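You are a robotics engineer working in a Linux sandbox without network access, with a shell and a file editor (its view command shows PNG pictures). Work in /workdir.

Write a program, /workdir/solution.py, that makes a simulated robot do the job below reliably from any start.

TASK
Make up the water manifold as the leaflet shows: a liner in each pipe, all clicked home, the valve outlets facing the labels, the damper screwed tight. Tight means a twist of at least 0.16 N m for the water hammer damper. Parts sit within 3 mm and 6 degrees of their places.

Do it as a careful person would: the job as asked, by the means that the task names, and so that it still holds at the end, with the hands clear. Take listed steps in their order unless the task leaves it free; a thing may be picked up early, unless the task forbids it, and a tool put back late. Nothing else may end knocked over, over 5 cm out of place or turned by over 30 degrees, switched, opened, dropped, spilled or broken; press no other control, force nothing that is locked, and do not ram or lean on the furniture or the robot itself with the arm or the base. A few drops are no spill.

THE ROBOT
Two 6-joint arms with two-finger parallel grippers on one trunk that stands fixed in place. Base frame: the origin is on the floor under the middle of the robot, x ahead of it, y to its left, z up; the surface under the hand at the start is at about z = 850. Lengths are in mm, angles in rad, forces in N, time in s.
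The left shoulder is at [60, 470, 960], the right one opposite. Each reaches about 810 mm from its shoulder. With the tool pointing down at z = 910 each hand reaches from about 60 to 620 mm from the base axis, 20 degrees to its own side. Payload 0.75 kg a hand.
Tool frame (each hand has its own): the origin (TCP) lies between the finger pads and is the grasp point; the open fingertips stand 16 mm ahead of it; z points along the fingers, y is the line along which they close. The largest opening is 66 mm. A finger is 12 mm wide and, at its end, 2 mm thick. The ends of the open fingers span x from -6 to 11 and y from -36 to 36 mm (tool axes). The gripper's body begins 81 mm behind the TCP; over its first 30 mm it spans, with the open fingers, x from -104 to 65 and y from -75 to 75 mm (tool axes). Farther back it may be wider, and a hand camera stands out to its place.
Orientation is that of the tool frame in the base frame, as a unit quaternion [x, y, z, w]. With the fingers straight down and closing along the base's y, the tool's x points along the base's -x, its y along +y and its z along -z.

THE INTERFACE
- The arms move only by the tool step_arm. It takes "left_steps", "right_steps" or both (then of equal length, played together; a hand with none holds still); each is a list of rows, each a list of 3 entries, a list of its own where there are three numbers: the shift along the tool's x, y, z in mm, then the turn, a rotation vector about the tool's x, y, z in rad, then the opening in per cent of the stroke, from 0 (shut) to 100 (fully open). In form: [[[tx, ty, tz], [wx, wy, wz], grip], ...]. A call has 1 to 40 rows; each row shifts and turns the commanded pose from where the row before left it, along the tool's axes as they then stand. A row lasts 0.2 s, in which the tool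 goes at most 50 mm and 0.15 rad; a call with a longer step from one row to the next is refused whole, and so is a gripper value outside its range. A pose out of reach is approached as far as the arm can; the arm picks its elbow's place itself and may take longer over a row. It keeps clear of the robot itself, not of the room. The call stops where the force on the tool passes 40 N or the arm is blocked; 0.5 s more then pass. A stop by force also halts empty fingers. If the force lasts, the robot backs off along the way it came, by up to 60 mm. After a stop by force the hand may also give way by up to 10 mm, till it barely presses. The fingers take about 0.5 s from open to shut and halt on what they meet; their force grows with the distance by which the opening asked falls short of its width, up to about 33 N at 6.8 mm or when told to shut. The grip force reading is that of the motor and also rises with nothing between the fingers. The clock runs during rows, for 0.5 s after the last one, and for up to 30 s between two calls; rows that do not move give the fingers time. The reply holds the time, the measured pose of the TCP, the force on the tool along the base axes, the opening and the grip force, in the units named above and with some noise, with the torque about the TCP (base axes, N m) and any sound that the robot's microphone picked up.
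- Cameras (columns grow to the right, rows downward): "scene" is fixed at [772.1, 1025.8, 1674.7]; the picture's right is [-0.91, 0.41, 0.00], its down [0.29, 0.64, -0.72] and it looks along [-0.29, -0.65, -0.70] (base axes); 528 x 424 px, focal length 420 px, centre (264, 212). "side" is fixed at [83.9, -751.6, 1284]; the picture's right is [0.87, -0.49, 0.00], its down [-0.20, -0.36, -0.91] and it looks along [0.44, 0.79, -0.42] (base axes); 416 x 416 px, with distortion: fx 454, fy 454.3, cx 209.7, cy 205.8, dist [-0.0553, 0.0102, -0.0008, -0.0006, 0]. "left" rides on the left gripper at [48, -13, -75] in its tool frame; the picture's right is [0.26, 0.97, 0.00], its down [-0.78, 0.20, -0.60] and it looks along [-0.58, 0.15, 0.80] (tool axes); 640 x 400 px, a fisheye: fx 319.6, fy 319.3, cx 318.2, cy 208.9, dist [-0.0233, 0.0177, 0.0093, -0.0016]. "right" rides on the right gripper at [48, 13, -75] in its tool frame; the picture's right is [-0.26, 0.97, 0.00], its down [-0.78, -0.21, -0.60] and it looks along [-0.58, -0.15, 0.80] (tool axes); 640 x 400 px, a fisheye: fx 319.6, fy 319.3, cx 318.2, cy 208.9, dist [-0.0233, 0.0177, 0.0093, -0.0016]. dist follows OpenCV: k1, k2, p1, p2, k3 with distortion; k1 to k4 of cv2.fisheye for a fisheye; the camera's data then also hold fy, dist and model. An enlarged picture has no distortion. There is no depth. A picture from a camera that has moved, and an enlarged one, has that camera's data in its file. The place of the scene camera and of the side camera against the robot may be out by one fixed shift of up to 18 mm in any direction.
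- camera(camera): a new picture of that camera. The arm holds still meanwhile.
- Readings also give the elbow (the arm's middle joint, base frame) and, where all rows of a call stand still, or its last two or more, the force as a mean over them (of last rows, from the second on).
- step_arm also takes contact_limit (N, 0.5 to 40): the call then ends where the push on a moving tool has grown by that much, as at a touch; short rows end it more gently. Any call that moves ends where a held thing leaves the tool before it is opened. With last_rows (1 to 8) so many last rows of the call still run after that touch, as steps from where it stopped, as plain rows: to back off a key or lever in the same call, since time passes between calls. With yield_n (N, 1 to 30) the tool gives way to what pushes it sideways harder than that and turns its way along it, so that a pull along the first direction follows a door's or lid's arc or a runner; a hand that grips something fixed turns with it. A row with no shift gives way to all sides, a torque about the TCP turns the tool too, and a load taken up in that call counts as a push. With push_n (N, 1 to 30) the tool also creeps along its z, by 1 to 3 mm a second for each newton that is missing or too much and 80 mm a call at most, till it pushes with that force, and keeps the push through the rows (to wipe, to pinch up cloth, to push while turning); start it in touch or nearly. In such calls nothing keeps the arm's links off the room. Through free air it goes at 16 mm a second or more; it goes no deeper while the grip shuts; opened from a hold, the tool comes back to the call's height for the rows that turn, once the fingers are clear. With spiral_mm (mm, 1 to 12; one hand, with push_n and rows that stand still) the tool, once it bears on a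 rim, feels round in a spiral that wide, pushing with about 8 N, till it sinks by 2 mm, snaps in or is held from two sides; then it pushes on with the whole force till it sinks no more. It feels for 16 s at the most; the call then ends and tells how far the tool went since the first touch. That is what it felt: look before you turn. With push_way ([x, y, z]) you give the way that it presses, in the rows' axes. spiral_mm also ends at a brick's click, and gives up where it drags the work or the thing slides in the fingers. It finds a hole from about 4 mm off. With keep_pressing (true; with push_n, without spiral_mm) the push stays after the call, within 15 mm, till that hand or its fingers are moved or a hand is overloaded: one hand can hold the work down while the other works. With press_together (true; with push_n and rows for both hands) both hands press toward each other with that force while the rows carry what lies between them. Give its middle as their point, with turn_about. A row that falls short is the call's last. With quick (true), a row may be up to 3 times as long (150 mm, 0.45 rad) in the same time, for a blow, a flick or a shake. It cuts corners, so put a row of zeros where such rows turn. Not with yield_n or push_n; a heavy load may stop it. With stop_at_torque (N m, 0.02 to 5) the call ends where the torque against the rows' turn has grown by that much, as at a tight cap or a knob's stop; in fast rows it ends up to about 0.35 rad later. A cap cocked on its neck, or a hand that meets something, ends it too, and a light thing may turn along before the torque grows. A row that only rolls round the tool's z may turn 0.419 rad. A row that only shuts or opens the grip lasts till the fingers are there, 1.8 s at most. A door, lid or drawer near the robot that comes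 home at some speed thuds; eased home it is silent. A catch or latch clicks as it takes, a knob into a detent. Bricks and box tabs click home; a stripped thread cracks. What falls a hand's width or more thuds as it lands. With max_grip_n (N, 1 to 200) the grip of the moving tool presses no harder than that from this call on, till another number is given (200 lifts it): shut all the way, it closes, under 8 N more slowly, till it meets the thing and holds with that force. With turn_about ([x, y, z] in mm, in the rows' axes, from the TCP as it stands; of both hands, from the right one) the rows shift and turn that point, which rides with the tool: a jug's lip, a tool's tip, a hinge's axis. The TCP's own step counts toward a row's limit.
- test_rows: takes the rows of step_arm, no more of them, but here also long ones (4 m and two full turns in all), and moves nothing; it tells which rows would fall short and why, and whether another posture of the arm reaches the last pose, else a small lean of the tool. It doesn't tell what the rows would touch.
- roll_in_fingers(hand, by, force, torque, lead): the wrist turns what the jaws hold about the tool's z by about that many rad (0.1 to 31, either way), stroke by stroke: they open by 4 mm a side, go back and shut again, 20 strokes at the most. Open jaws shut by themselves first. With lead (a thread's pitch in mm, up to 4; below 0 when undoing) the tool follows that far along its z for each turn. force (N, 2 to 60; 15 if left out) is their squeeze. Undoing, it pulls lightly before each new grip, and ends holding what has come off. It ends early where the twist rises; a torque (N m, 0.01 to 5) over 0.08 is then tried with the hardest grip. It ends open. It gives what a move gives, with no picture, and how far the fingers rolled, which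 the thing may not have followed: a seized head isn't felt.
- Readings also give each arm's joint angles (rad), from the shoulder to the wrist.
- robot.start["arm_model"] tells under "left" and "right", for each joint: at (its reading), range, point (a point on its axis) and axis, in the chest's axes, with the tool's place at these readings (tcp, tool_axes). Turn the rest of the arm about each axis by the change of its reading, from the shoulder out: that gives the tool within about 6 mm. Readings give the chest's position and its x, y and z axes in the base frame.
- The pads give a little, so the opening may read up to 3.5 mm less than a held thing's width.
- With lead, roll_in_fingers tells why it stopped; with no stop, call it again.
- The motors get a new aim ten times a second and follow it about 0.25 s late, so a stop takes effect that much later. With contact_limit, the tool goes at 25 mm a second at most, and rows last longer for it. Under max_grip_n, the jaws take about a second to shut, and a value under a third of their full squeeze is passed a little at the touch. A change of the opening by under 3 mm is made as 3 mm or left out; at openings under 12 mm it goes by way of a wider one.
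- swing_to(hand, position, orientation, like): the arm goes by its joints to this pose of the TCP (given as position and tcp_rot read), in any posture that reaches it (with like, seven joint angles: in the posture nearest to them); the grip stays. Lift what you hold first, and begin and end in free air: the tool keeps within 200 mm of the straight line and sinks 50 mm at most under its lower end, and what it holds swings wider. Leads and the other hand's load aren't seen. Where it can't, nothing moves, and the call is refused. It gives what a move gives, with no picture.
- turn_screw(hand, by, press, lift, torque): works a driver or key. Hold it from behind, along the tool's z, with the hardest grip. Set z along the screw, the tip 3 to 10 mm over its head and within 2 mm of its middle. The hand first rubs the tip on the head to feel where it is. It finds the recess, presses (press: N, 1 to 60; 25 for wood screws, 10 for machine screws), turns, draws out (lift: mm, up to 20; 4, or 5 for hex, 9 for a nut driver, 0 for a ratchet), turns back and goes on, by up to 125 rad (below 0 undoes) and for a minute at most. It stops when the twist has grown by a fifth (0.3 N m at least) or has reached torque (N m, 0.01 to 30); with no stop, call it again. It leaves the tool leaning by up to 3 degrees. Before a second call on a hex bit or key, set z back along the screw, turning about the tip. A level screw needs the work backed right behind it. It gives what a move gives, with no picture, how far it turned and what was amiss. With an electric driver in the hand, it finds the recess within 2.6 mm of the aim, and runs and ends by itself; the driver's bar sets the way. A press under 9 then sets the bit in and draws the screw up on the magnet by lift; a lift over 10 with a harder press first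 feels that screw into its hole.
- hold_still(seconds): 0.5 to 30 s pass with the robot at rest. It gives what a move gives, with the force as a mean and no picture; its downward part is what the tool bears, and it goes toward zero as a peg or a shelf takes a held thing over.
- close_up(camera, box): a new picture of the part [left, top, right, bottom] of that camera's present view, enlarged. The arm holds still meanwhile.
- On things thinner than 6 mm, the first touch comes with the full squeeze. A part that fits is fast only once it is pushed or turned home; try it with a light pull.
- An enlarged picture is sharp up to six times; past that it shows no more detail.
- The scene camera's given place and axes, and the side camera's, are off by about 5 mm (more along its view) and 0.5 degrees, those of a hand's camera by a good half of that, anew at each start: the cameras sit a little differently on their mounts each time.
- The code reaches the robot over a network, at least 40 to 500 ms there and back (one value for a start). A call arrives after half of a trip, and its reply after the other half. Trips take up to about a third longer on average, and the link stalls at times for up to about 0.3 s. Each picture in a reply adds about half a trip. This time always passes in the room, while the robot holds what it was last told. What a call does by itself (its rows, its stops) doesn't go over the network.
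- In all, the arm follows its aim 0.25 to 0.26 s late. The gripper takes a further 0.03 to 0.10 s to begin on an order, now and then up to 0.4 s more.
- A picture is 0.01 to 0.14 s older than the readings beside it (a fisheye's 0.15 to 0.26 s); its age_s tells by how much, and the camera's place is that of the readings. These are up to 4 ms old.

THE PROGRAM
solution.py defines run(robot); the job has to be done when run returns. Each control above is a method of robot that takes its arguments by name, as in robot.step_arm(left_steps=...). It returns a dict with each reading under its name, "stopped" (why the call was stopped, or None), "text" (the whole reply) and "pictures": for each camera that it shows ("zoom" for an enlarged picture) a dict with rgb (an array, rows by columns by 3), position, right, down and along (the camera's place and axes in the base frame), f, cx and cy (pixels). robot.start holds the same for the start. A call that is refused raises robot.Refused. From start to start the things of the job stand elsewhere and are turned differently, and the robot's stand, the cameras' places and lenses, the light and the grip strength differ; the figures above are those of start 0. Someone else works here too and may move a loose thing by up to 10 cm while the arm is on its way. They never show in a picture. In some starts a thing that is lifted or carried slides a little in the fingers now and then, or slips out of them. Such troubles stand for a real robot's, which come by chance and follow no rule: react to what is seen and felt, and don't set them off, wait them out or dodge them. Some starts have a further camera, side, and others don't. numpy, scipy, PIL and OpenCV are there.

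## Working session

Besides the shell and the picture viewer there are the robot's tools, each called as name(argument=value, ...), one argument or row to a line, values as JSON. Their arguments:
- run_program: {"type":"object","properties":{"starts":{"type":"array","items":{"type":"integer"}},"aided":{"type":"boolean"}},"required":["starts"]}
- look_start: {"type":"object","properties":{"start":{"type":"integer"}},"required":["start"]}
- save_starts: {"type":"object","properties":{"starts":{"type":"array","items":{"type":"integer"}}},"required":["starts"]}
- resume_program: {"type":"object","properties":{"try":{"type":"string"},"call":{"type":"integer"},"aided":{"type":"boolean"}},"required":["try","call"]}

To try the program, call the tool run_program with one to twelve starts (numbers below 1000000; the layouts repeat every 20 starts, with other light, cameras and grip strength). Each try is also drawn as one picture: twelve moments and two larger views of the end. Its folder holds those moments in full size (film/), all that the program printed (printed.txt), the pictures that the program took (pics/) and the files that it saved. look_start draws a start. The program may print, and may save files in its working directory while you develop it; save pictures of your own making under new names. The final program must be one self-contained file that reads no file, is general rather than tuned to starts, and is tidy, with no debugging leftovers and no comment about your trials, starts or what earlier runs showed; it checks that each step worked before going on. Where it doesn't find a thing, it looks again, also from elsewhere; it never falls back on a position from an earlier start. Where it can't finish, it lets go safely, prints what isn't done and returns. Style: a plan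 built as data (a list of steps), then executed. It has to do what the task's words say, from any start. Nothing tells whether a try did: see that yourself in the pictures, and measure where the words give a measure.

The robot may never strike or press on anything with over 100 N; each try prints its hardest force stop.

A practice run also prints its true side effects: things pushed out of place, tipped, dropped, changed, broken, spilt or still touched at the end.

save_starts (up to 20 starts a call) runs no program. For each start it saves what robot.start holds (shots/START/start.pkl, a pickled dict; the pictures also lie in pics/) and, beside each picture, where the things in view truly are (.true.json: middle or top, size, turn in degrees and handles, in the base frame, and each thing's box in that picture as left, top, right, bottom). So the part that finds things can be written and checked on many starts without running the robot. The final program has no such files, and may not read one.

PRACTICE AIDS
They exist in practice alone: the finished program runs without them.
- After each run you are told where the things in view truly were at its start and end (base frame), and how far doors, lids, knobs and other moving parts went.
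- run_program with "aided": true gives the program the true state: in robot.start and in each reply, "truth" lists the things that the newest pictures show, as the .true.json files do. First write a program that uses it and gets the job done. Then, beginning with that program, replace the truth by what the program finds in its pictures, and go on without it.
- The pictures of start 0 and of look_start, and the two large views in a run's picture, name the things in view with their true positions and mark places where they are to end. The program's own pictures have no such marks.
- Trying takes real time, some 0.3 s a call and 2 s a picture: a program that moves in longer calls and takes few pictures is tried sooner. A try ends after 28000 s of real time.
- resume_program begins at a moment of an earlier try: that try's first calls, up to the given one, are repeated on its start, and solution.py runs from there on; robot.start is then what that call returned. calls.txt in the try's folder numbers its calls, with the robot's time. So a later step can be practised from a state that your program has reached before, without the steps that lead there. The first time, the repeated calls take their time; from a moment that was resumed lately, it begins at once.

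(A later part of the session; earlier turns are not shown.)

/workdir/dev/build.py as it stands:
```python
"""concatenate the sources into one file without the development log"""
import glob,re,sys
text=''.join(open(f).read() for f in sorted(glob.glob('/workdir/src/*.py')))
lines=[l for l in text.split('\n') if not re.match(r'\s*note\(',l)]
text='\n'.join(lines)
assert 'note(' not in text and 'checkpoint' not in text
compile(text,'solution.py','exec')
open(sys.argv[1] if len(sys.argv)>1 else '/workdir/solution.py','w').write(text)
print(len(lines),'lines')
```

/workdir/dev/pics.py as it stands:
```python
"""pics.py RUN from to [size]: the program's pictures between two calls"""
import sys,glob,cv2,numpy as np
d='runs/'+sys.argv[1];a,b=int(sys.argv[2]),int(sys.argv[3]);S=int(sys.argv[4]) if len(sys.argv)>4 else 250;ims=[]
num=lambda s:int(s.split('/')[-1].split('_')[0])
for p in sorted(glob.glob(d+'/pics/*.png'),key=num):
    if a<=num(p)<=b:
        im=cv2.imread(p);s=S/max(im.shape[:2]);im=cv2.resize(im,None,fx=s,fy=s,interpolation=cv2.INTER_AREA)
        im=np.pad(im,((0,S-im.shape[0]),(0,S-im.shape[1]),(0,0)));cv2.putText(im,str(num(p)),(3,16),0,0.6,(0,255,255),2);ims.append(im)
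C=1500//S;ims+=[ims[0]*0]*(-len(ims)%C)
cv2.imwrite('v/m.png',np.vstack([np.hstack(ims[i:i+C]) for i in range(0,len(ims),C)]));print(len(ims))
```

```bash
cd /workdir; sed -n 186,240p runs/034_start52/calls.txt | tr '\n' ';'; echo; awk '/STEP/{f=1} f' runs/035_start52/notes.txt | grep -v " tile \| roll " | cut -c1-150 | head -70
```

```text
186 319.9 s step_arm;187 321.0 s step_arm;188 322.0 s step_arm;189 323.0 s step_arm;190 324.0 s step_arm;191 324.9 s step_arm;192 325.9 s step_arm;193 328.3 s step_arm;194 330.7 s step_arm;195 333.2 s step_arm;196 335.6 s step_arm;197 337.9 s step_arm;198 339.1 s step_arm;199 340.9 s step_arm;200 350.0 s step_arm;201 351.6 s step_arm;202 351.9 s close_up;203 353.4 s step_arm;204 354.5 s step_arm;205 355.6 s step_arm;206 356.6 s step_arm;207 358.0 s step_arm;208 359.4 s step_arm;209 363.6 s step_arm;210 363.9 s close_up;211 364.3 s close_up;212 366.9 s step_arm;213 367.2 s close_up;214 373.3 s step_arm;215 373.6 s close_up;216 378.6 s step_arm;217 378.9 s close_up;218 384.0 s step_arm;219 387.2 s step_arm;220 387.5 s close_up;221 392.8 s step_arm;222 393.1 s close_up;223 397.2 s step_arm;224 398.2 s step_arm;225 399.1 s step_arm;226 400.1 s step_arm;227 401.1 s step_arm;228 402.1 s step_arm;229 403.1 s step_arm;230 404.2 s step_arm;231 404.4 s close_up;232 407.2 s step_arm;233 408.1 s step_arm;234 409.1 s step_arm;235 410.1 s step_arm;236 411.0 s step_arm;237 412.0 s step_arm;238 413.0 s step_arm;239 414.6 s step_arm;240 416.4 s step_arm;
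49 STEP damper on the damper port 156.60 cp 0 call 97
50 draw [ 16.41 -12.05   0.11] [-0.03  0.03  8.  ] [1.2, -1.7, -3.3] 27.70
51 draw [14.   -9.86 -0.13] [0.52 1.15 7.2 ] [13.2, -15.5, -0.3] 27.70
52 draw [ 8.67 -5.19 -0.3 ] [0.42 1.26 4.6 ] [10.8, -14.8, 0.2] 28.10
53 draw [ 2.93 -0.38 -0.44] [0.4  1.13 1.27] [10.6, -14.8, 0.6] 28.40
54 draw [ 0.79  1.65 -0.38] [0.06 1.   0.14] [10.5, -15.8, -0.3] 28.40
55 spot view fit 0.89/483
56 drawn [ 0.    0.    3.61 -6.36  0.31  0.  ]
57 hold damper [ 329.12 -219.39  865.15] right side 180 0 0 36 48.00 3.10
58 inspect view fit 0.76/199 damper [ 0.6  -0.08  0.61  1.74 -1.27 -0.24] [0.76] 1
59 inspect view fit 0.81/186 damper [-0.37 -0.4   0.08  0.58 -0.3   0.05] [0.81] 1
60 take damper 30.60 32.70 [0.9, 0.0, 0.6]
61 seat view fit 0.77/163 damper [-104.02   38.75 -102.96  -35.81   -0.26    8.89] [-0.86 -0.36 -0.39] [ 1.    0.   -0.01]
62 meeting top 4 616 [[  -0.4     0.77   -0.5 ]  [ 321.99  -61.97 1045.9 ]]
63 TROUBLE damper on the damper port Trouble('the right hand was stopped on its way') 
66 confirm damper [ 336.89 -155.21  864.62] [np.float64(0.6721269552212563), np.float64(0.754600543540076)] [array([ 336.84, -155.53,  865.15])]
67 hold damper [ 336.84 -155.53  865.15] right side 180 0 0 36 48.00 3.13
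68 inspect view fit 0.69/189 damper [ 0.22 -0.83  2.07  2.15  0.11  0.59] [0.69, 0.21, 0.13] 20
69 inspect view fit 0.76/181 damper [ 0.03  0.02 -0.02  0.33  0.05 -0.1 ] [0.76] 1
70 take damper 30.60 32.90 [2.4, 0.2, 5.8]
71 TROUBLE damper on the damper port Trouble('the damper has slipped out') 
74 confirm damper [ 333.88 -158.69  864.07] [np.float64(0.6875115081970831), np.float64(0.5492244516238968)] [array([ 333.58, -158.43,  865.15])]
75 hold damper [ 333.58 -158.43  865.15] right side 180 0 0 36 48.00 3.11
76 inspect view fit 0.69/189 damper [ 0.34 -0.26  2.66  1.82  0.52  0.07] [0.69, 0.21, 0.12] 20
77 inspect view fit 0.76/181 damper [ 0.11 -0.16  0.33  0.42  0.28  0.13] [0.76] 1
78 take damper 30.60 32.40 [-1.7, -2.8, -0.2]
79 seat view fit 0.85/160 damper [-126.3     3.8  -124.5   -35.6    -0.3     8.17] [-0.53  0.7  -0.13] [ 1.   -0.01 -0.01]
80 meeting top 4 638 [[   0.96    0.28    0.02]  [ 316.57  -55.06 1041.09]]
81 seat view fit 0.80/160 damper [-126.42    4.83 -124.71  -36.13    0.4     8.04] [ 1.61 -0.23  1.59] [ 1.   -0.01 -0.01]
82 taker view fit 0.96/95 damper [-0.01  0.59 39.97 -3.25  1.61 -1.96]
83 taker view fit 0.93/103 damper [-0.13  0.3  40.08  0.19  0.44 -0.16]
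84 take damper 30.60 32.90 [-2.4, 5.1, -0.1]
85 seat view fit 0.93/102 damper [179.43  11.17   0.72  -2.74   0.41  66.93] [ 0.82 -0.03  0.74] [ 0.01 -0.   -1.  ]
86 yaw 90.00 0.35 0.76 [-17.87   5.88 -25.12]
87 seat view fit 0.92/102 damper [172.31 -51.45   0.56  -1.92   0.38  67.66] [-1.48 -0.63  0.14] [ 0.01  0.   -1.  ]
88 target view fit 0.85/103  [ 0.06  0.03  0.   -0.61  0.06  1.08]
89 lower [ 1.78  3.59 25.28] [-8.3, 13.3, -1.6] [-0.73 -0.77  0.6 ]
90 lower [ 1.02  1.04 23.53] [-8.6, 13.2, -1.6] [-0.25 -0.26  0.76]
91 lower [ 1.02 -0.75 21.1 ] [-4.9, 6.9, 1.0] [-0.33 -0.35  0.51]
92 lower [-0.35 -0.84 15.76] [5.5, -9.3, 3.2] [-0.09  0.06  0.28]
93 lower [-0.44 -0.85 11.59] [6.6, -11.0, 3.0] [-0.01  0.3   0.2 ]
94 lower [-0.81  0.15  2.48] [11.0, -15.5, 2.7] [0.38 0.88 0.13]
95 lower [-1.05 -0.03  0.25] [11.0, -17.6, 3.2] [0.39 0.55 0.13]
96 lower [-0.47 -0.06  0.81] [11.2, -17.0, 2.4] [0.15 0.3  0.3 ]
97 lower [-0.36 -0.36 -0.79] [11.4, -16.6, 3.6] [0.15 0.3  0.3 ]
98 lower [ 0.42  0.15 -3.69] [11.1, -18.3, 2.2] [0.15 0.3  0.3 ]
99 lower [ 0.51  0.04 -3.49] [6.9, -9.1, 0.6] [0.15 0.3  0.3 ]
100 lower [ 1.   -0.44 -3.83] [9.8, -14.3, 6.2] [-0.09  0.06  0.3 ]
106 regrip view fit 0.96/106 damper [-3.99  1.17 -2.15] [-3.99  1.17  5.85]
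107 take damper 30.60 33.70 [5.0, -7.6, 0.7]
113 regrip view fit 0.96/107 damper [-7.48  1.61 -1.07] [-11.48   2.79   4.79]
114 take damper 31.00 33.00 [10.3, -14.4, 1.8]
120 regrip view fit 0.96/108 damper [-5.32  0.44 -1.3 ] [-16.8    3.23   3.49]
121 take damper 30.60 33.00 [2.6, -2.7, -2.9]
127 regrip view fit 0.95/105 damper [-3.04  1.1  -1.35] [-19.84   4.33   2.13]
128 take damper 30.60 33.30 [5.1, -7.3, -0.5]
134 regrip view fit 0.95/104 damper [-0.74  0.39 -1.31] [-20.58   4.72   0.82]
135 take damper 31.00 32.90 [-6.6, 10.1, -0.3]
140 tighten -0.44 0.15 0.05
141 tighten -0.47 0.27 0.05
142 tighten -0.52 0.25 0.05
143 tighten -0.55 0.28 0.05
144 tighten -0.60 0.34 0.05
145 base view fit 0.88/237 [ -0.13  -0.11  -3.99 -12.25   2.26  -0.54]
146 fitted view fit 0.98/115  damper [-0.03  0.08 44.78 -0.48  0.02  0.22] [0.98, 0.96, 0.55, 0.55] True
```

```bash
cd /workdir; sed -n 158,186p runs/034_start52/calls.txt | tr '\n' ';'; cat > solution.py <<'EOF'
def run(robot):
    print({k:v for k,v in robot.start.items() if k.startswith('left_')})
    robot.camera(camera='left')
    robot.close_up(camera='left',box=[220,110,420,310])
    robot.camera(camera='right')
    robot.close_up(camera='scene',box=[220,120,420,280])
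    for i in range(5):
        r=robot.step_arm(left_steps=[[[0,0,0],[0,0,0.14],0]]*6+[[[0,0,0],[0,0,0],0]])
        print({k:v for k,v in r.items() if k in('left_position','left_contact_force','left_torque','left_opening','stopped')})
        robot.close_up(camera='left',box=[220,110,420,310])
EOF
```

```text
158 287.8 s close_up;159 288.9 s close_up;160 290.9 s step_arm;161 291.9 s step_arm;162 292.8 s step_arm;163 293.8 s step_arm;164 294.8 s step_arm;165 295.8 s step_arm;166 296.8 s step_arm;167 297.8 s step_arm;168 298.7 s step_arm;169 299.9 s step_arm;170 300.9 s step_arm;171 301.9 s step_arm;172 302.8 s step_arm;173 303.9 s step_arm;174 304.9 s step_arm;175 305.8 s step_arm;176 306.8 s step_arm;177 308.6 s step_arm;178 310.0 s step_arm;179 312.4 s step_arm;180 313.6 s step_arm;181 313.9 s close_up;182 315.0 s close_up;183 316.9 s step_arm;184 318.0 s step_arm;185 318.9 s step_arm;186 319.9 s step_arm;
```

resume_program(
  try="034_start52",
  call=192,
  aided=true,
)

```text
start 52: the program ran to its end; ended at 341 s after 14 calls; force stops 0; side effects: manifold damper is still touched; picture: runs/036_start52/film.png
truly, at the start (base frame, mm): brass manifold middle [385.0, 130.0, 887.0], turned -90.0 degrees; pipe liner middle [285.0, 407.0, 863.0], turned 172.0 degrees; pipe liner middle [376.0, 350.0, 869.0], turned -91.0 degrees; pipe liner middle [294.0, 17.0, 863.0], turned 147.0 degrees; pipe liner middle [312.0, 215.0, 863.0], turned 108.0 degrees; short pipe middle [421.0, 406.0, 898.0], turned -91.0 degrees; appliance valve middle [472.0, -17.0, 862.0], turned 2.0 degrees; blue handwheel middle [477.0, 125.0, 861.0], turned 170.0 degrees; long pipe middle [465.0, 405.0, 920.0], turned -91.0 degrees; appliance valve middle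 [469.0, 55.0, 862.0], turned -126.0 degrees; green handwheel middle [307.0, -73.0, 861.0], turned -16.0 degrees; short pipe middle [377.0, 406.0, 898.0], turned -91.0 degrees; appliance valve middle [403.0, -382.0, 862.0], turned -171.0 degrees; yellow handwheel middle [483.0, 223.0, 861.0], turned 121.0 degrees; pipe stub middle [308.0, 295.0, 857.0], turned 15.0 degrees; stop end middle [468.0, -142.0, 862.0], turned -107.0 degrees
truly, at the end (base frame, mm): brass manifold middle [372.0, 147.0, 887.0], turned -94.0 degrees; pipe liner middle [285.0, 407.0, 863.0], turned 172.0 degrees; pipe liner middle [376.0, 350.0, 869.0], turned -91.0 degrees; pipe liner middle [294.0, 17.0, 863.0], turned 147.0 degrees; pipe liner middle [312.0, 215.0, 863.0], turned 108.0 degrees; short pipe middle [421.0, 406.0, 898.0], turned -91.0 degrees; appliance valve middle [472.0, -17.0, 862.0], turned 2.0 degrees; blue handwheel middle [477.0, 125.0, 861.0], turned 170.0 degrees; long pipe middle [465.0, 405.0, 920.0], turned -91.0 degrees; appliance valve middle [469.0, 55.0, 862.0], turned -126.0 degrees; green handwheel middle [307.0, -73.0, 861.0], turned -16.0 degrees; short pipe middle [377.0, 406.0, 898.0], turned -91.0 degrees; appliance valve middle [403.0, -382.0, 862.0], turned -171.0 degrees; yellow handwheel middle [483.0, 223.0, 861.0], turned 121.0 degrees; pipe stub middle [304.0, 300.0, 857.0], turned 110.0 degrees; stop end middle [468.0, -142.0, 862.0], turned -107.0 degrees
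{'left_position': [373.0, 22.7, 992.7], 'left_tcp_rot': [-0.594, 0.805, -0.017, -0.004], 'left_contact_force': [3.3, -3.8, 0.5], 'left_torque': [0.16, 0.04, 0.02], 'left_opening': 30.6, 'left_grasp_force': 32.9, 'left_joint angles': [0.958, 0.721, 0.0, 0.695, 0.007, 1.691, 2.229], 'left_elbow': [200.0, 270.9, 1146.0]}
{'stopped': None, 'left_position': [372.6, 23.4, 992.6], 'left_contact_force': [-1.9, 2.4, 0.6], 'left_torque': [0.05, 0.12, -0.04], 'left_opening': 30.6}
{'stopped': None, 'left_position': [372.8, 22.7, 992.1], 'left_contact_force': [6.0, -7.8, 2.7], 'left_torque': [0.09, 0.1, 0.01], 'left_opening': 30.6}
{'stopped': None, 'left_position': [370.9, 22.5, 988.6], 'left_contact_force': [6.4, -10.4, 2.9], 'left_torque': [0.23, 0.22, 0.03], 'left_opening': 30.6}
{'stopped': None, 'left_position': [370.7, 22.5, 988.4], 'left_contact_force': [7.4, -11.9, 4.6], 'left_torque': [0.31, 0.47, 0.02], 'left_opening': 30.6}
{'stopped': None, 'left_position': [370.5, 22.8, 988.3], 'left_contact_force': [-6.3, 7.3, -4.1], 'left_torque': [0.06, 0.18, 0.04], 'left_opening': 30.6}
```

```bash
cd /workdir; python3 dev/pics.py 036_start52 0 999 375; ls runs/036_start52/pics | grep png | tr '\n' ' '
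```

```text
12
226_left.png 227_zoom.png 228_right.png 229_zoom.png 231_zoom.png 233_zoom.png 235_zoom.png 237_zoom.png 239_zoom.png 
```

View /workdir/v/m.png

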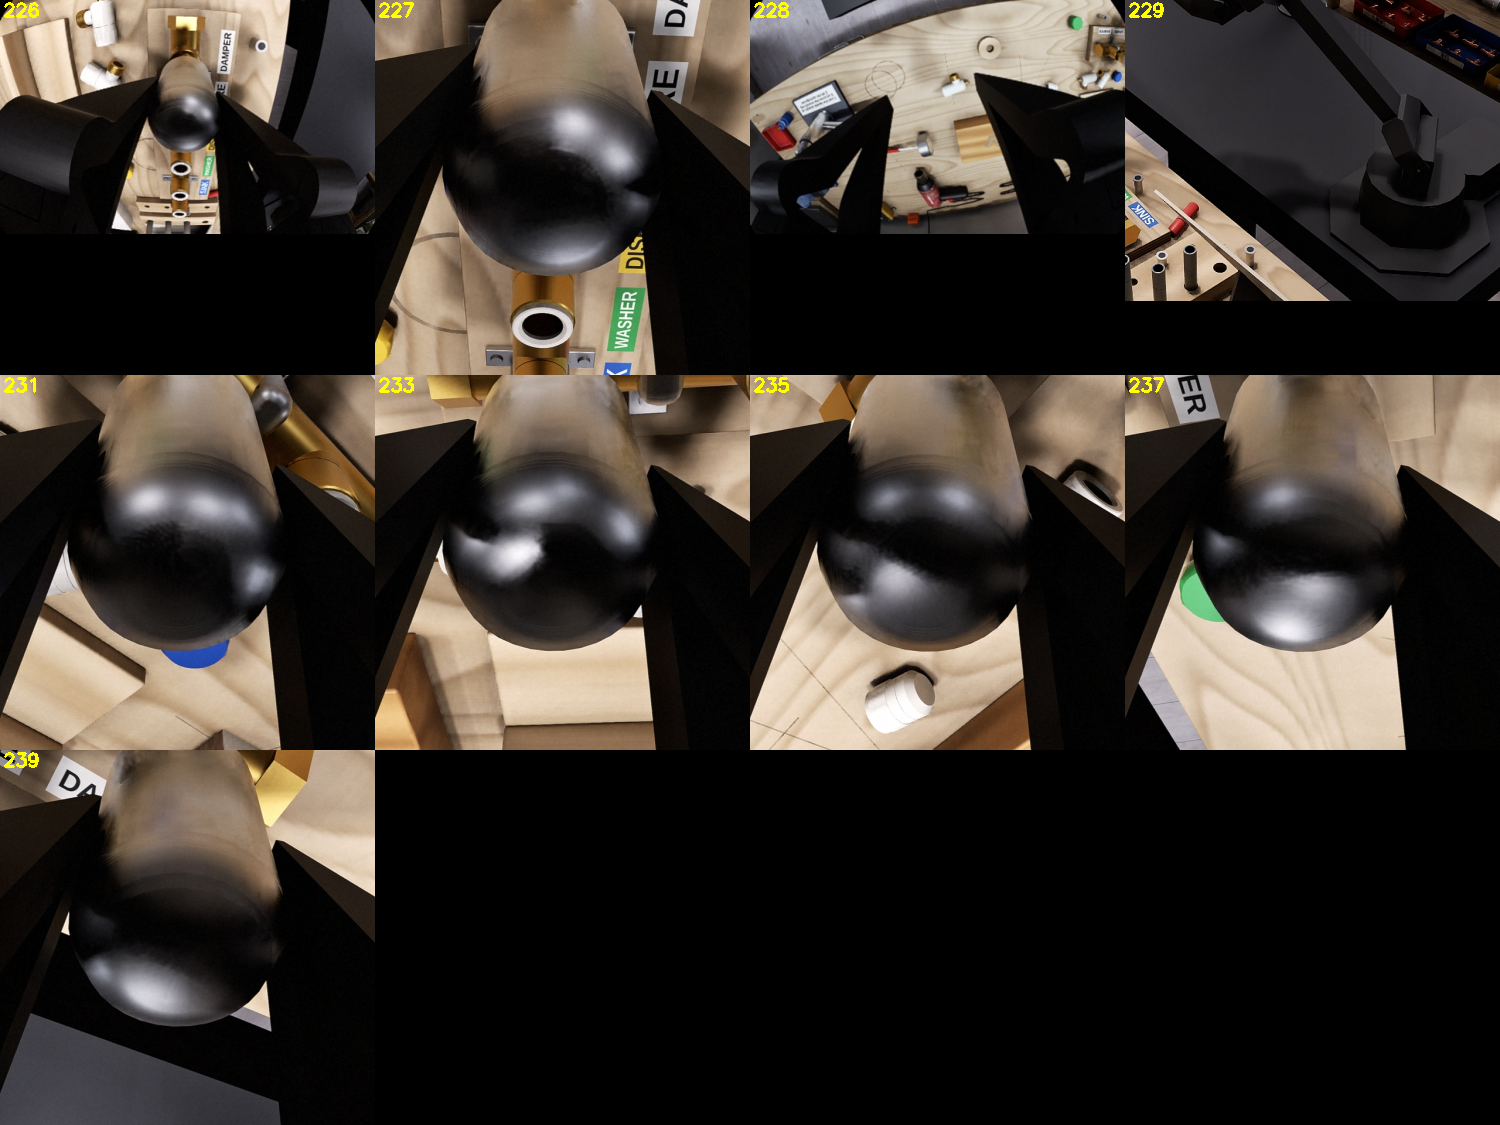

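```bash
cd /workdir; cat > solution.py <<'EOF'
def run(robot):
    print({k:v for k,v in robot.start.items() if k.startswith('left_')})
    robot.camera(camera='left')
    for i in range(3):
        r=robot.step_arm(left_steps=[[[0,0,0],[0,0,0.14],0]]*6+[[[0,0,0],[0,0,0],0]])
        print({k:v for k,v in r.items() if k in('left_position','left_contact_force','left_torque','left_opening','stopped')})
EOF
for r in runs/033_* runs/030_*; do awk '/STEP long pipe/{exit} / seat .*damper/{s=$0} / target /{print FILENAME, s}' $r/notes.txt | cut -c1-150; done
```

```text
runs/033_start40/notes.txt 62 seat view fit 0.93/102 damper [ 17.5  179.08   0.13   0.64  -0.36  67.64] [-2.15  0.12  1.03] [ 0.01  0.   -1.  ]
runs/033_start41/notes.txt 66 seat view fit 0.89/98 damper [  73.66 -163.98    0.64   -1.82    0.37   68.99] [-1.34 -0.11 -0.09] [-0.   -0.01 -1.  ]
runs/033_start42/notes.txt 69 seat view fit 0.95/97 damper [-81.47 160.36   0.09  -0.9    0.11  69.46] [ 2.17 -1.14 -0.37] [ 0. -0. -1.]
runs/033_start43/notes.txt 62 seat view fit 0.92/102 damper [167.71 -65.01   0.73  -0.85   1.42  70.57] [-0.82 -2.05 -0.27] [ 0.01 -0.   -1.  ]
runs/033_start44/notes.txt 73 seat view fit 0.91/109 damper [  74.17 -163.34    1.95    0.4     1.25   67.85] [-1.11  0.74  0.3 ] [-0.   -0.02 -1.  ]
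runs/033_start45/notes.txt 64 seat view fit 0.91/103 damper [ -17.83 -179.12    0.72   -0.07    1.41   66.62] [ 1.05 -0.76 -0.5 ] [ 0.01 -0.01 -1.  ]
runs/033_start46/notes.txt 62 seat view fit 0.94/102 damper [ -18.37 -177.68    1.19    2.1     0.28   67.02] [-0.92  0.38  0.41] [-0.02 -0.01 -1.  ]
runs/033_start47/notes.txt 59 seat view fit 0.93/98 damper [-73.4  164.2   -0.1    0.38   0.31  69.81] [2.87 0.77 2.48] [-0.04 -0.   -1.  ]
runs/033_start48/notes.txt 76 seat view fit 0.94/102 damper [-178.15   19.2     0.2    -0.76   -1.39   68.98] [ 0.1   0.51 -0.22] [-0.    0.01 -1.  ]
runs/033_start49/notes.txt 96 seat view fit 0.93/96 damper [ 16.88 179.11  -0.45  -0.49   0.46  67.75] [-1.75 -1.22 -0.3 ] [ 0. -0. -1.]
runs/030_start17/notes.txt 80 seat view fit 0.94/96 damper [ 17.84 178.93  -1.03  -0.41   0.94  68.93] [ 0.8   1.34 -0.45] [ 0.01 -0.02 -1.  ]
runs/030_start19/notes.txt 62 seat view fit 0.94/103 damper [ 16.41 179.03   0.03  -1.72  -0.19  68.39] [-1.    0.79 -0.08] [ 0.01  0.   -1.  ]
runs/030_start23/notes.txt 66 seat view fit 0.85/102 damper [104.1  146.48  -0.51   0.82   0.57  68.13] [-1.82 -1.09 -1.2 ] [ 0.02 -0.02 -1.  ]
runs/030_start23/notes.txt 85 seat view fit 0.88/98 damper [127.2  125.32   0.17  -1.    -0.52  66.93] [0.15 0.03 0.52] [ 0.01 -0.01 -1.  ]
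runs/030_start24/notes.txt 73 seat view fit 0.93/102 damper [ 17.01 178.83  -0.42  -0.93   1.02  65.95] [ 0.77  0.5  -0.06] [ 0.01 -0.01 -1.  ]
runs/030_start30/notes.txt 61 seat view fit 0.91/103 damper [ -18.5  -178.71   -0.14   -0.12   -0.25   69.44] [-2.31 -0.77  0.26] [-0.  0. -1.]
runs/030_start31/notes.txt 90 seat view fit 0.92/104 damper [  74.57 -163.67   -0.      0.84   -0.06   69.94] [ 1.05 -0.13  1.06] [-0.04  0.   -1.  ]
runs/030_start32/notes.txt 69 seat view fit 0.90/102 damper [-103.6  -147.19   -1.24    0.21   -0.97   68.69] [0.39 1.26 0.03] [ 0.01  0.01 -1.  ]
runs/030_start34/notes.txt 66 seat view fit 0.94/98 damper [178.88  20.07   0.44   0.57  -0.74  68.2 ] [-0.72  1.53 -0.05] [ 0.01 -0.   -1.  ]
runs/030_start37/notes.txt 107 seat view fit 0.91/97 damper [-179.71    2.76   -0.02    3.33   -0.55   64.96] [-1.    0.67  0.56] [-0.  0. -1.]
runs/030_start39/notes.txt 75 seat view fit 0.95/97 damper [-179.15    3.69   -0.49   -1.76   -1.5    67.93] [ 0.99  1.3  -0.59] [ 0.    0.01 -1.  ]
```

resume_program(
  try="034_start52",
  call=176,
  aided=true,
)

```text
start 52: the program ran to its end; ended at 314 s after 4 calls; force stops 0; side effects: manifold damper is still touched; picture: runs/037_start52/film.png
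truly, at the start (base frame, mm): brass manifold middle [385.0, 130.0, 887.0], turned -90.0 degrees; pipe liner middle [285.0, 407.0, 863.0], turned 172.0 degrees; pipe liner middle [376.0, 350.0, 869.0], turned -91.0 degrees; pipe liner middle [294.0, 17.0, 863.0], turned 147.0 degrees; pipe liner middle [312.0, 215.0, 863.0], turned 108.0 degrees; short pipe middle [421.0, 406.0, 898.0], turned -91.0 degrees; appliance valve middle [472.0, -17.0, 862.0], turned 2.0 degrees; blue handwheel middle [477.0, 125.0, 861.0], turned 170.0 degrees; long pipe middle [465.0, 405.0, 920.0], turned -91.0 degrees; appliance valve middle [469.0, 55.0, 862.0], turned -126.0 degrees; green handwheel middle [307.0, -73.0, 861.0], turned -16.0 degrees; short pipe middle [377.0, 406.0, 898.0], turned -91.0 degrees; appliance valve middle [403.0, -382.0, 862.0], turned -171.0 degrees; yellow handwheel middle [483.0, 223.0, 861.0], turned 121.0 degrees; pipe stub middle [308.0, 295.0, 857.0], turned 15.0 degrees; stop end middle [468.0, -142.0, 862.0], turned -107.0 degrees
truly, at the end (base frame, mm): brass manifold middle [372.0, 146.0, 887.0], turned -94.0 degrees; pipe liner middle [285.0, 407.0, 863.0], turned 172.0 degrees; pipe liner middle [376.0, 350.0, 869.0], turned -91.0 degrees; pipe liner middle [294.0, 17.0, 863.0], turned 147.0 degrees; pipe liner middle [312.0, 215.0, 863.0], turned 108.0 degrees; short pipe middle [421.0, 406.0, 898.0], turned -91.0 degrees; appliance valve middle [472.0, -17.0, 862.0], turned 2.0 degrees; blue handwheel middle [477.0, 125.0, 861.0], turned 170.0 degrees; long pipe middle [465.0, 405.0, 920.0], turned -91.0 degrees; appliance valve middle [469.0, 55.0, 862.0], turned -126.0 degrees; green handwheel middle [307.0, -73.0, 861.0],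 turned -16.0 degrees; short pipe middle [377.0, 406.0, 898.0], turned -91.0 degrees; appliance valve middle [403.0, -382.0, 862.0], turned -171.0 degrees; yellow handwheel middle [483.0, 223.0, 861.0], turned 121.0 degrees; pipe stub middle [304.0, 300.0, 857.0], turned 110.0 degrees; stop end middle [468.0, -142.0, 862.0], turned -107.0 degrees
{'left_position': [374.9, 24.5, 993.7], 'left_tcp_rot': [-0.7, 0.714, -0.031, -0.002], 'left_contact_force': [8.5, -8.9, 10.5], 'left_torque': [0.28, 0.11, 0.01], 'left_opening': 30.6, 'left_grasp_force': 32.9, 'left_joint angles': [0.958, 0.682, 0.0, 0.761, -0.007, 1.634, 2.508], 'left_elbow': [195.0, 276.9, 1155.0]}
{'stopped': None, 'left_position': [371.4, 22.6, 989.8], 'left_contact_force': [3.2, -4.2, 1.4], 'left_torque': [0.12, 0.08, 0.02], 'left_opening': 30.6}
{'stopped': None, 'left_position': [371.2, 22.9, 989.6], 'left_contact_force': [3.1, -3.1, 1.1], 'left_torque': [0.02, 0.04, 0.02], 'left_opening': 30.6}
{'stopped': None, 'left_position': [371.0, 22.5, 989.2], 'left_contact_force': [-1.7, 2.8, -0.3], 'left_torque': [-0.35, 0.21, 0.06], 'left_opening': 30.6}
```

```bash
cd /workdir && cp built_034.py solution.py && python3 dev/build.py && cmp solution.py built_034.py; wc -l src/*.py; ls; ls runs | tail -20
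```

```text
2781 lines
   195 src/a_geometry.py
   237 src/b_view.py
   367 src/c_shapes.py
    84 src/d_bench.py
   251 src/e_arm.py
    42 src/f_calibration.py
   349 src/g_finding.py
   143 src/h_workshop.py
   196 src/i_survey.py
   444 src/j_handling.py
   411 src/k_fitting.py
    95 src/z_plan.py
  2814 total
built_034.py
dev
pics
runs
shots
solution.py
src
src_022
src_023
src_025
src_027
src_029
src_030
src_033
src_old
start0
v
033_start44
033_start45
033_start46
033_start47
033_start48
033_start49
034_start50
034_start51
034_start52
034_start53
034_start54
034_start55
034_start56
034_start57
034_start58
034_start59
035_start52
036_start52
037_start52
old_009_7
```

```bash
cd /workdir && cat src/k_fitting.py
```

```text
# ---------------------------------------------------------------- fitting parts

TIGHT = 0.21        # N m beyond the joint's friction; at least 0.16 is asked
WRIST_WOUND, WRIST_SPENT = 2.7, -1.6    # the last joint's angle at the start and at the end of a screwing stroke


def over_port(manifold, port, height):
    return carry(manifold, (0, PORTS[port] * PORT_PITCH, height))


def fitter_for(shop, spot):
    """The arm that reaches that spot with its fingers straight down, the left one if both do."""
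    return next((arm for arm in shop.arms
                 if arm.reach(frame(turn(Z * heading(spot - arm.chain.points[1])) @ DOWN, spot)) is not None), None)


def find_manifold_again(shop):
    shop.move_manifold(on_bench(spot_manifold(shop)[1].pose, shop.level))


def nearer_place(shop, port):
    """A pose for the manifold, close to its present one and clear of other things, in which a hand reaches the port."""
    crowding, options = shop.crowding(but=[MANIFOLD]), []
    board = box_points(MANIFOLD.board.low + Z * 6, MANIFOLD.board.high - Z * 11, 4)
    for x, y, yaw in itertools.product(range(-36, 1, 4), range(-24, 25, 4), range(-8, 9, 2)):
        pose = shop.manifold @ frame(turn(Z * yaw * DEG), (x, y, 0))
        if fitter_for(shop, over_port(pose, port, PORT_TOP + 105)) is not None and carry(pose, board)[:, 0].min() > shop.front:
            options.append((crowding(carry(pose, board)) + math.hypot(x, y) / 12 + abs(y) / 20 + abs(yaw) / 5, pose))
    if not options:
        raise Lost(f"no hand reaches the {port} port")
    return min(options, key=lambda option: option[0])[1]


def slide_manifold(shop, pose):
    """Take the manifold by its tube between two ports and draw it to the given pose."""
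    arm, crowding, options = shop.left, shop.crowding(but=[MANIFOLD]), []
    for yaw in (math.pi / 2, -math.pi / 2):
        grip = shop.manifold @ frame(turn(Z * yaw) @ DOWN, MANIFOLD.HANDHOLD)
        joints = arm.reach(shifted(grip, Z * 60))
        if joints is not None:
            options.append((crowding(carry(grip, hand_points(STROKE))) + arm.strain(joints), grip, joints))
    if not options:
        raise Lost("the manifold is out of reach")
    _, grip, joints = min(options, key=lambda option: option[0])
    shop.make_room(arm)
    arm.aim_opening(50)
    shop.travel(arm, joints)
    if arm.approach(grip):
        arm.set_opening(0)
        start, goal, sent = arm.pose, pose @ inverse(shop.manifold) @ arm.pose, np.zeros(6)
        for _ in range(9):
            row = arm.miss(goal) * (0, 0, 1, 1, 1, 0)
            row /= max(1, norm(row[3:]) / 8)
            note("draw", arm.miss(goal)[3:], arm.miss(goal)[:3] / DEG, arm.read("contact_force"), arm.opening)
            if norm(row[3:]) < 2.5 or arm.play([row])["stopped"]:
                break
            sent += row
        arm.play([(to_twist(inverse(start) @ arm.pose) - sent) * (0, 0, 1, 1, 1, 0)])
        arm.set_opening(50)
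    arm.rise(60)
    find_manifold_again(shop)
    note("drawn", tw(inverse(pose) @ shop.manifold))


def choose_fitter(shop, port):
    """Settle which hand works on that port, after drawing the manifold nearer if neither reaches it."""
    for _ in range(4):
        fitter = fitter_for(shop, over_port(shop.manifold, port, PORT_TOP + 85))
        if fitter is not None:
            shop.fitter = fitter
            return
        if any(arm.held for arm in shop.arms):
            set_down(shop, next(arm for arm in shop.arms if arm.held))
        slide_manifold(shop, nearer_place(shop, port))
    raise Lost(f"no hand reaches the {port} port")


def mouth_height(stack):
    return stack[-1].place[2, 3] + stack[-1].shape.length if stack else PORT_TOP


def target_of(shop, port):
    """The shape and pose of what the next part on that port goes into or onto."""
    stack = shop.stacks[port]
    if not stack:
        return MANIFOLD.boss if port == "damper" else MANIFOLD.collet, shop.manifold @ frame(None, Y * PORTS[port] * PORT_PITCH)
    if stack[-1].kind == "liner":
        return LINED[stack[0].kind].above(stack[0].shape.length - 12), stack[0].pose
    return stack[-1].shape.aloft().above(stack[-1].shape.length - (30 if stack[-1].kind == "valve" else 12)), stack[-1].pose


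def upright_tool(shop, thing, yaw, foot):
    """The tool pose that holds the part upright with its foot there; a valve's outlet faces the labels."""
    if thing.kind == "valve":
        yaw = heading(-shop.manifold[:3, 0]) - heading(holding(thing, 1, 0) @ thing.seat[:3, 0])
    rotation = holding(thing, 1, yaw)
    return frame(rotation, foot - rotation @ thing.seat[:3, 3])


def lookouts(arm, thing, tool, mouth):
    """(cost, shift in tool axes) for places a little above the tool's, from which the camera sees the mouth past the part."""
    ring, found = circle(mouth, 12 if "pipe" in thing.kind or thing.kind == "damper" else 8, 16), {}
    across = unit(tool[:3, 1] * (1, 1, 0))
    for rise, x, y in itertools.product((25, 13), range(-48, 49, 6), range(-30, 31, 6)):
        shift = Z * rise + cross(across, Z) * x + across * y
        view = arm.lens_view(shifted(tool, shift))
        view.screens = [(thing.shape, shifted(tool, shift) @ thing.seat)]
        seen = view.sees(np.vstack([ring, 1.4 * (ring - mouth) + mouth])).mean()
        option = (6 * (1 - seen) + math.hypot(x, y) / 25 + (rise < 20), shift @ tool[:3, :3])
        found[rise, np.sign(y)] = min(option, found.get((rise, np.sign(y)), option), key=lambda option: option[0])
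    return list(found.values())


def best_yaw(shop, port, thing, mouth):
    """How to turn the hand for fitting, and joint angles from which the camera sees the target."""
    arm, depth, options = shop.fitter, PARTS[thing.kind].depth, []
    crowding, body = shop.crowding(but=shop.stacks[port]), np.vstack([hand_points(arm.opening + SPARE), *arm.load_points()])
    places = lookouts(arm, thing, upright_tool(shop, thing, 0, mouth), mouth)
    for yaw in np.arange(0, 360, 360 if thing.kind == "valve" else 15) * DEG:
        tool = upright_tool(shop, thing, yaw, mouth)
        home, above = (arm.reach(shifted(tool, Z * height)) for height in (-depth, 10))
        if home is None or above is None:
            continue
        cost = crowding(arm.points_at(home, hand_points(arm.opening + SPARE))) + arm.strain(home)
        cost += 0.6 * thing.tried_before(tool[:3, :3])
        cost += -0.3 * arm.handed * home[5] if thing.kind == "damper" else 0.1 * abs(wrap(yaw))
        for extra, shift in places:
            joints = arm.reach(tool @ frame(None, shift))
            if joints is not None and np.abs(joints - home).max() < 1:
                options.append((cost + extra + crowding(arm.points_at(joints, body)), yaw, joints))
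    if not options:
        thing.failures = 2
        raise Trouble(f"the {thing.kind} cannot be brought to its place as it is held")
    note("yaw", min(options, key=lambda option: option[0])[1] / DEG, min(option[0] for option in options), *min(places, key=lambda p: p[0]))
    return min(options, key=lambda option: option[0])[1:]


def start_in(shop, port, thing):
    """Bring the held part's foot into or onto its place; the tool pose with the foot at the mouth."""
    arm, stack = shop.fitter, shop.stacks[port]
    mouth = over_port(shop.manifold, port, mouth_height(stack))
    yaw, joints = best_yaw(shop, port, thing, mouth)
    shop.make_room(arm)
    shop.travel(arm, joints)
    measure_seat(arm)
    shape, pose = target_of(shop, port)
    view = arm.picture(circle(mouth, 14 if thing.kind == "liner" else 20), 4)
    view.screens = [(thing.shape, thing.pose), *shop.stack_screens(but=stack)]
    at_mouth = frame(None, carry(inverse(pose), mouth))
    fit = fit_part(view, shape, pose, spread((0.4, 0.4, 3), (3, 3, 0.8), at_mouth), 6, tries=6)
    note("target", view, fit, shape, tw(inverse(pose @ at_mouth) @ fit.pose @ at_mouth))
    goal = upright_tool(shop, thing, yaw, (fit.pose @ at_mouth)[:3, 3])
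    thing.tried.append(goal[:3, :3])
    if fit.support < 0.4 or fit.count < 20:
        thing.failures += len(thing.tried) > 2
        find_manifold_again(shop)
        raise Trouble(f"the place for the {thing.kind} was not where it had been")
    if not lower(arm, goal, thing.seat[:3, 3], 3.8, 0.6):
        thing.failures += len(thing.tried) > 1
        arm.rise(20, 10)
        raise Trouble(f"the {thing.kind} met the rim")
    thing.place = frame(turn(Z * math.pi), over_port(np.eye(4), port, mouth_height(stack) - PARTS[thing.kind].depth))
    thing.start_afresh()
    stack.append(thing)
    return goal


def leave_in_place(shop, arm):
    thing = arm.held
    arm.relax(thing.seat[:3, 3])
    let_go(arm)
    thing.pose = shop.manifold @ thing.place
    arm.rise(45)


def centring(arm, goal, tip):
    """The row that takes the tip (tool axes) back toward the upright line through its goal, and how far off it is."""
    off = carry(arm.pose, tip) - carry(goal, tip)
    return 0.7 * arm.miss(shifted(goal, Z * off[2])), norm(off[:2])


def press(arm, goal, tip, most, snaps):
    """Push the tip (tool axes) straight down, harder by steps, till a further snap is heard; then ease off."""
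    waits = 0
    for _ in range(26):
        if arm.snaps > snaps or arm.push > most - 2:
            break
        row, aside = centring(arm, goal, tip)
        waits = (waits + 1) * (aside > 1.2 and waits < 2)
        reply = arm.play([row + arm.give(carry(arm.pose, tip), -Z * min(5, most - arm.push) * (not waits))])
        note("press", carry(arm.pose, tip) - carry(goal, tip), arm.read("contact_force"), arm.snaps - snaps, arm.miss(goal)[:3] / DEG)
        if reply["stopped"]:
            break
    for _ in range(8):
        row, aside = centring(arm, goal, tip)
        if arm.push < 4 and aside < 0.8:
            break
        arm.play([row + arm.give(carry(arm.pose, tip), Z * min(arm.push, 10) * (arm.push >= 4))])
        note("ease", carry(arm.pose, tip) - carry(goal, tip), arm.read("contact_force"), arm.snaps - snaps, arm.miss(goal)[:3] / DEG)


def sink(arm, goal, depth):
    arm.play(arm.rows_through(arm.line_to(shifted(goal, -Z * depth)), 8) + [STILL])


def press_on(shop, port, thing):
    """Fit a push-fit part and press it till it snaps."""
    arm, snaps = shop.fitter, shop.fitter.snaps
    goal = start_in(shop, port, thing)
    sink(arm, goal, PARTS[thing.kind].depth - 4)
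    press(arm, goal, thing.seat[:3, 3], 34, snaps)
    leave_in_place(shop, arm)
    thing.fast = arm.snaps > snaps


def drop_in(shop, port, thing):
    """Put a liner into its pipe as far as the fingers can follow; it slides home by itself."""
    arm = shop.fitter
    goal = start_in(shop, port, thing)
    sink(arm, goal, max((goal[:3, :3] @ (FINGERTIPS - thing.seat[:3, 3]))[2] - 4, 6))
    leave_in_place(shop, arm)
    thing.fast = True


def push_home(shop, thing):
    """Press a part that is not yet home down with the fingertips."""
    arm, snaps = shop.fitter, shop.fitter.snaps
    height, opening = (VALVE_SHOULDER, 10) if thing.kind == "valve" else (thing.shape.length, 0)
    crowding, body, options = shop.crowding(but=[thing]), hand_points(opening), []
    for yaw in np.arange(0, 360, 30) * DEG:
        goal = frame(turn(Z * yaw) @ DOWN, carry(thing.pose, Z * height)) @ frame(None, -FINGERTIPS)
        joints = arm.reach(shifted(goal, Z * 25))
        if joints is not None:
            options.append((crowding(carry(shifted(goal, Z * 8), body)) + arm.strain(joints), goal, joints))
    if not options:
        raise Trouble(f"the top of the {thing.kind} is out of reach")
    _, goal, joints = min(options, key=lambda option: option[0])
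    shop.make_room(arm)
    arm.aim_opening(opening)
    shop.travel(arm, joints)
    lower(arm, goal, FINGERTIPS, 1, 0.8)
    press(arm, goal, FINGERTIPS, 38, snaps)
    arm.rise(35)
    thing.fast |= arm.snaps > snaps


def roll(arm, axis, by, **options):
    """Turn the tool clockwise about the z axis of the given frame (tool axes)."""
    return arm.play([adjoint(axis) @ np.r_[-Z * by, 0, 0, 0], STILL], **options)


def turn_valve(shop, thing):
    """Take a fitted valve by its top again and turn it till its outlet faces the labels."""
    arm, height, crowding, options = shop.fitter, PARTS["valve"].top[0], shop.crowding(but=[thing]), []
    for yaw in (0, math.pi):
        hold = Hold(thing, arm, yaw / DEG, 0, 0, height, PARTS["valve"].width + SPARE)
        joints = arm.reach(hold.tool(shop.level, 45))
        if joints is not None:
            cost = crowding(carry(hold.tool(shop.level), hand_points(hold.opening))) + arm.strain(joints) - yaw
            options.append((cost, hold, joints))
    if not options:
        raise Trouble("the valve is out of reach")
    _, hold, joints = min(options, key=lambda option: option[0])
    wanted = wrap(heading(-shop.manifold[:3, 0]) - heading(thing.pose[:3, 0]))
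    shop.make_room(arm)
    arm.aim_opening(hold.opening)
    shop.travel(arm, joints)
    fit = fit_part(close_view(shop, arm, thing, 8), thing.shape.aloft(), thing.pose, spread((0.4, 0.4, 1), (2, 2, 1)), 5, tries=6)
    note("valve again", fit, tw(inverse(thing.pose) @ fit.pose))
    thing.pose = shifted(thing.pose, fit.pose[:3, 3] - thing.pose[:3, 3])
    feel_in(shop, hold, 0)
    take(arm, thing)
    goal = heading(arm.pose[:3, 1]) + wanted
    for _ in range(4):
        left = wrap(goal - heading(arm.pose[:3, 1]))
        note("turn valve", left / DEG, arm.read("torque"), arm.read("contact_force"))
        if abs(left) < 0.5 * DEG or abs(arm.read("torque")[2]) > 0.45:
            break
        roll(arm, thing.seat, -float(np.clip(left, -0.15, 0.15)))
    leave_in_place(shop, arm)


def screw_stroke(arm, axis, twists):
    """Turn the held damper as far as the wrist goes, with a light push; whether it became tight."""
    arm.play([arm.give(carry(arm.pose, arm.held.seat[:3, 3]), -Z * max(0, 9 - arm.push))])
    for _ in range(6):
        if arm.wound < WRIST_SPENT:
            break
        stopped = roll(arm, axis, 0.9, stop_at_torque=0.15)["stopped"]
        note("roll", arm.joints[5], arm.pose[:3, 3], arm.read("contact_force"), arm.read("torque"), bool(stopped))
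        if not stopped:
            twists.append(arm.read("torque")[2])
        elif tighten(arm, axis, np.median(twists) if twists else 0.08):
            return True
    return False


def tighten(arm, axis, friction):
    """Turn on in small steps; whether the twist rose to TIGHT and stayed there."""
    firm = 0
    for _ in range(10):
        roll(arm, axis, 0.045)
        firm += arm.read("torque")[2] > friction + TIGHT
        note("tighten", arm.joints[5], arm.read("torque")[2], friction)
        if firm == 3:
            return True
    return False


def screw_in(shop, port, thing):
    """Start the damper in its port, then screw it home."""
    start_in(shop, port, thing)
    screw_stroke(shop.fitter, thing.seat, [])
    leave_in_place(shop, shop.fitter)
    thing.pose = shifted(thing.pose, Z * 8)
    screw_home(shop, thing)


def screw_home(shop, thing):
    """Screw the damper tight stroke by stroke, each with a new look and a new grip on its axis."""
    arm, twists, height = shop.fitter, [], 52
    joints = arm.reach(coaxial(DOWN, thing, height))
    if joints is None:
        raise Trouble("the damper is out of reach")
    shop.make_room(arm)
    arm.aim_opening(STROKE)
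    shop.travel(arm, np.r_[joints[:5], arm.handed * WRIST_WOUND])
    for _ in range(9):
        view = close_view(shop, arm, thing, 8)
        fit = fit_part(view, thing.shape.aloft().above(13), thing.pose, spread((0.4, 0.4, 15), (3, 3, 2.5)), 6, tries=9)
        note("regrip", view, fit, thing.kind, fit.pose[:3, 3] - thing.pose[:3, 3], fit.pose[:3, 3] - carry(shop.manifold, thing.place[:3, 3]))
        if fit.support < 0.45:
            break
        thing.pose = frame(None, fit.pose[:3, 3])
        arm.settle(coaxial(arm.pose[:3, :3], thing, height), 0.7)
        take(arm, thing)
        thing.fast = screw_stroke(arm, frame(DOWN), twists)
        arm.relax(np.zeros(3))
        arm.held, thing.holder = None, None
        arm.set_opening(STROKE)
        if thing.fast:
            break
        roll(arm, frame(DOWN), arm.wound - WRIST_WOUND)
    arm.rise(60)


# ---------------------------------------------------------------- checking

def look_at_port(shop, port, top):
    """Look at a port from the labels' side; the manifold's pose as this camera sees it."""
    arm, along = shop.left, PORTS[port] * PORT_PITCH
    wanted = shop.manifold[:3, :3] @ unit(vec(0.55, -0.2, -0.8))
    arm.aim_opening(STROKE)
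    shop.face(arm, carry(shop.manifold, (-10, along, 0.7 * top)), 150 + 0.6 * top,
              lambda sight: 2 * angle(sight, wanted), (0, -20, 20))
    middle = float(np.clip(along, -60, 60))
    view = arm.picture(carry(shop.manifold, [(x, middle + y, z) for x, z in ((-55, 18), (12, 75)) for y in (-90, 90)]), 8)
    view.screens = shop.stack_screens()
    base = fit_edges([view], MANIFOLD, shop.manifold, spread((0.5, 0.5, 2), (4, 4, 2)), 8, 2)
    note("base", view, base, tw(inverse(shop.manifold) @ base.pose))
    if base.support < 0.5:
        find_manifold_again(shop)
        raise Trouble("the manifold has moved")
    shop.move_manifold(on_bench(base.pose, shop.level))
    return base.pose


def measure_fitted(shop, port):
    """The twist by which the top part on that port is off its place, or None if it is not there."""
    stack = shop.stacks[port]
    thing = stack[-1]
    base = look_at_port(shop, port, mouth_height(stack))
    place = base @ thing.place
    hidden = PARTS[thing.kind].depth if thing is stack[0] or thing.kind == "liner" else -1
    view = shop.left.picture(carry(place, thing.shape.above(hidden - 6).skin[0][::9]), 14)
    view.screens = shop.stack_screens(but=stack)
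    fits = [fit_part(view, thing.shape.aloft().above(hidden - proud), shifted(place, Z * proud),
                     spread((1.2, 1.2, 6), (0.5, 0.5, 3)), doubt=0.004 * proud) for proud in (0, 4, 8, 12)]
    fit = max(fits, key=lambda fit: fit.support - fit.doubt)
    note("fitted", view, fit, thing.shape.above(hidden), thing.kind, tw(inverse(place) @ fit.pose), [round(f.support, 2) for f in fits], thing.fast)
    if thing.kind == "liner":
        pipe = stack[0]
        lined, bare = (fit_part(view, shape.aloft().above(pipe.shape.length - 6), base @ pipe.place, spread(0.3, 0.8), 2, tries=6)
                       for shape in (LINED[pipe.kind], pipe.shape))
        note("lined", view, lined, LINED[stack[0].kind].above(stack[0].shape.length - 6), bare)
        if lined.support > max(bare.support, 0.6):
            return np.zeros(6)
        if bare.support > fit.support:
            return None
    return to_twist(inverse(place) @ fit.pose) if fit.support > 0.45 else None


def check(shop, step):
    """Make sure that the step's part sits in its place and is fast there; help it home if it is not."""
    thing = shop.stacks[step.port][-1]
    off = measure_fitted(shop, step.port)
    if off is None:
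        shop.lose(thing)
        raise Trouble(f"the {thing.kind} is not in its place")
    if off[5] > 3 or not thing.fast and thing.failures < 2:
        thing.failures += 1
        thing.pose = shifted(thing.pose, Z * off[5])
        step.remedy(shop, thing)
        raise Trouble(f"the {thing.kind} was not yet home")
    if thing.kind == "valve" and abs(off[2]) > min(3 + thing.failures, 5.5) * DEG:
        thing.failures += 1
        thing.pose = thing.pose @ frame(turn(Z * off[2]))
        turn_valve(shop, thing)
        raise Trouble("the valve's outlet did not face the labels")
```

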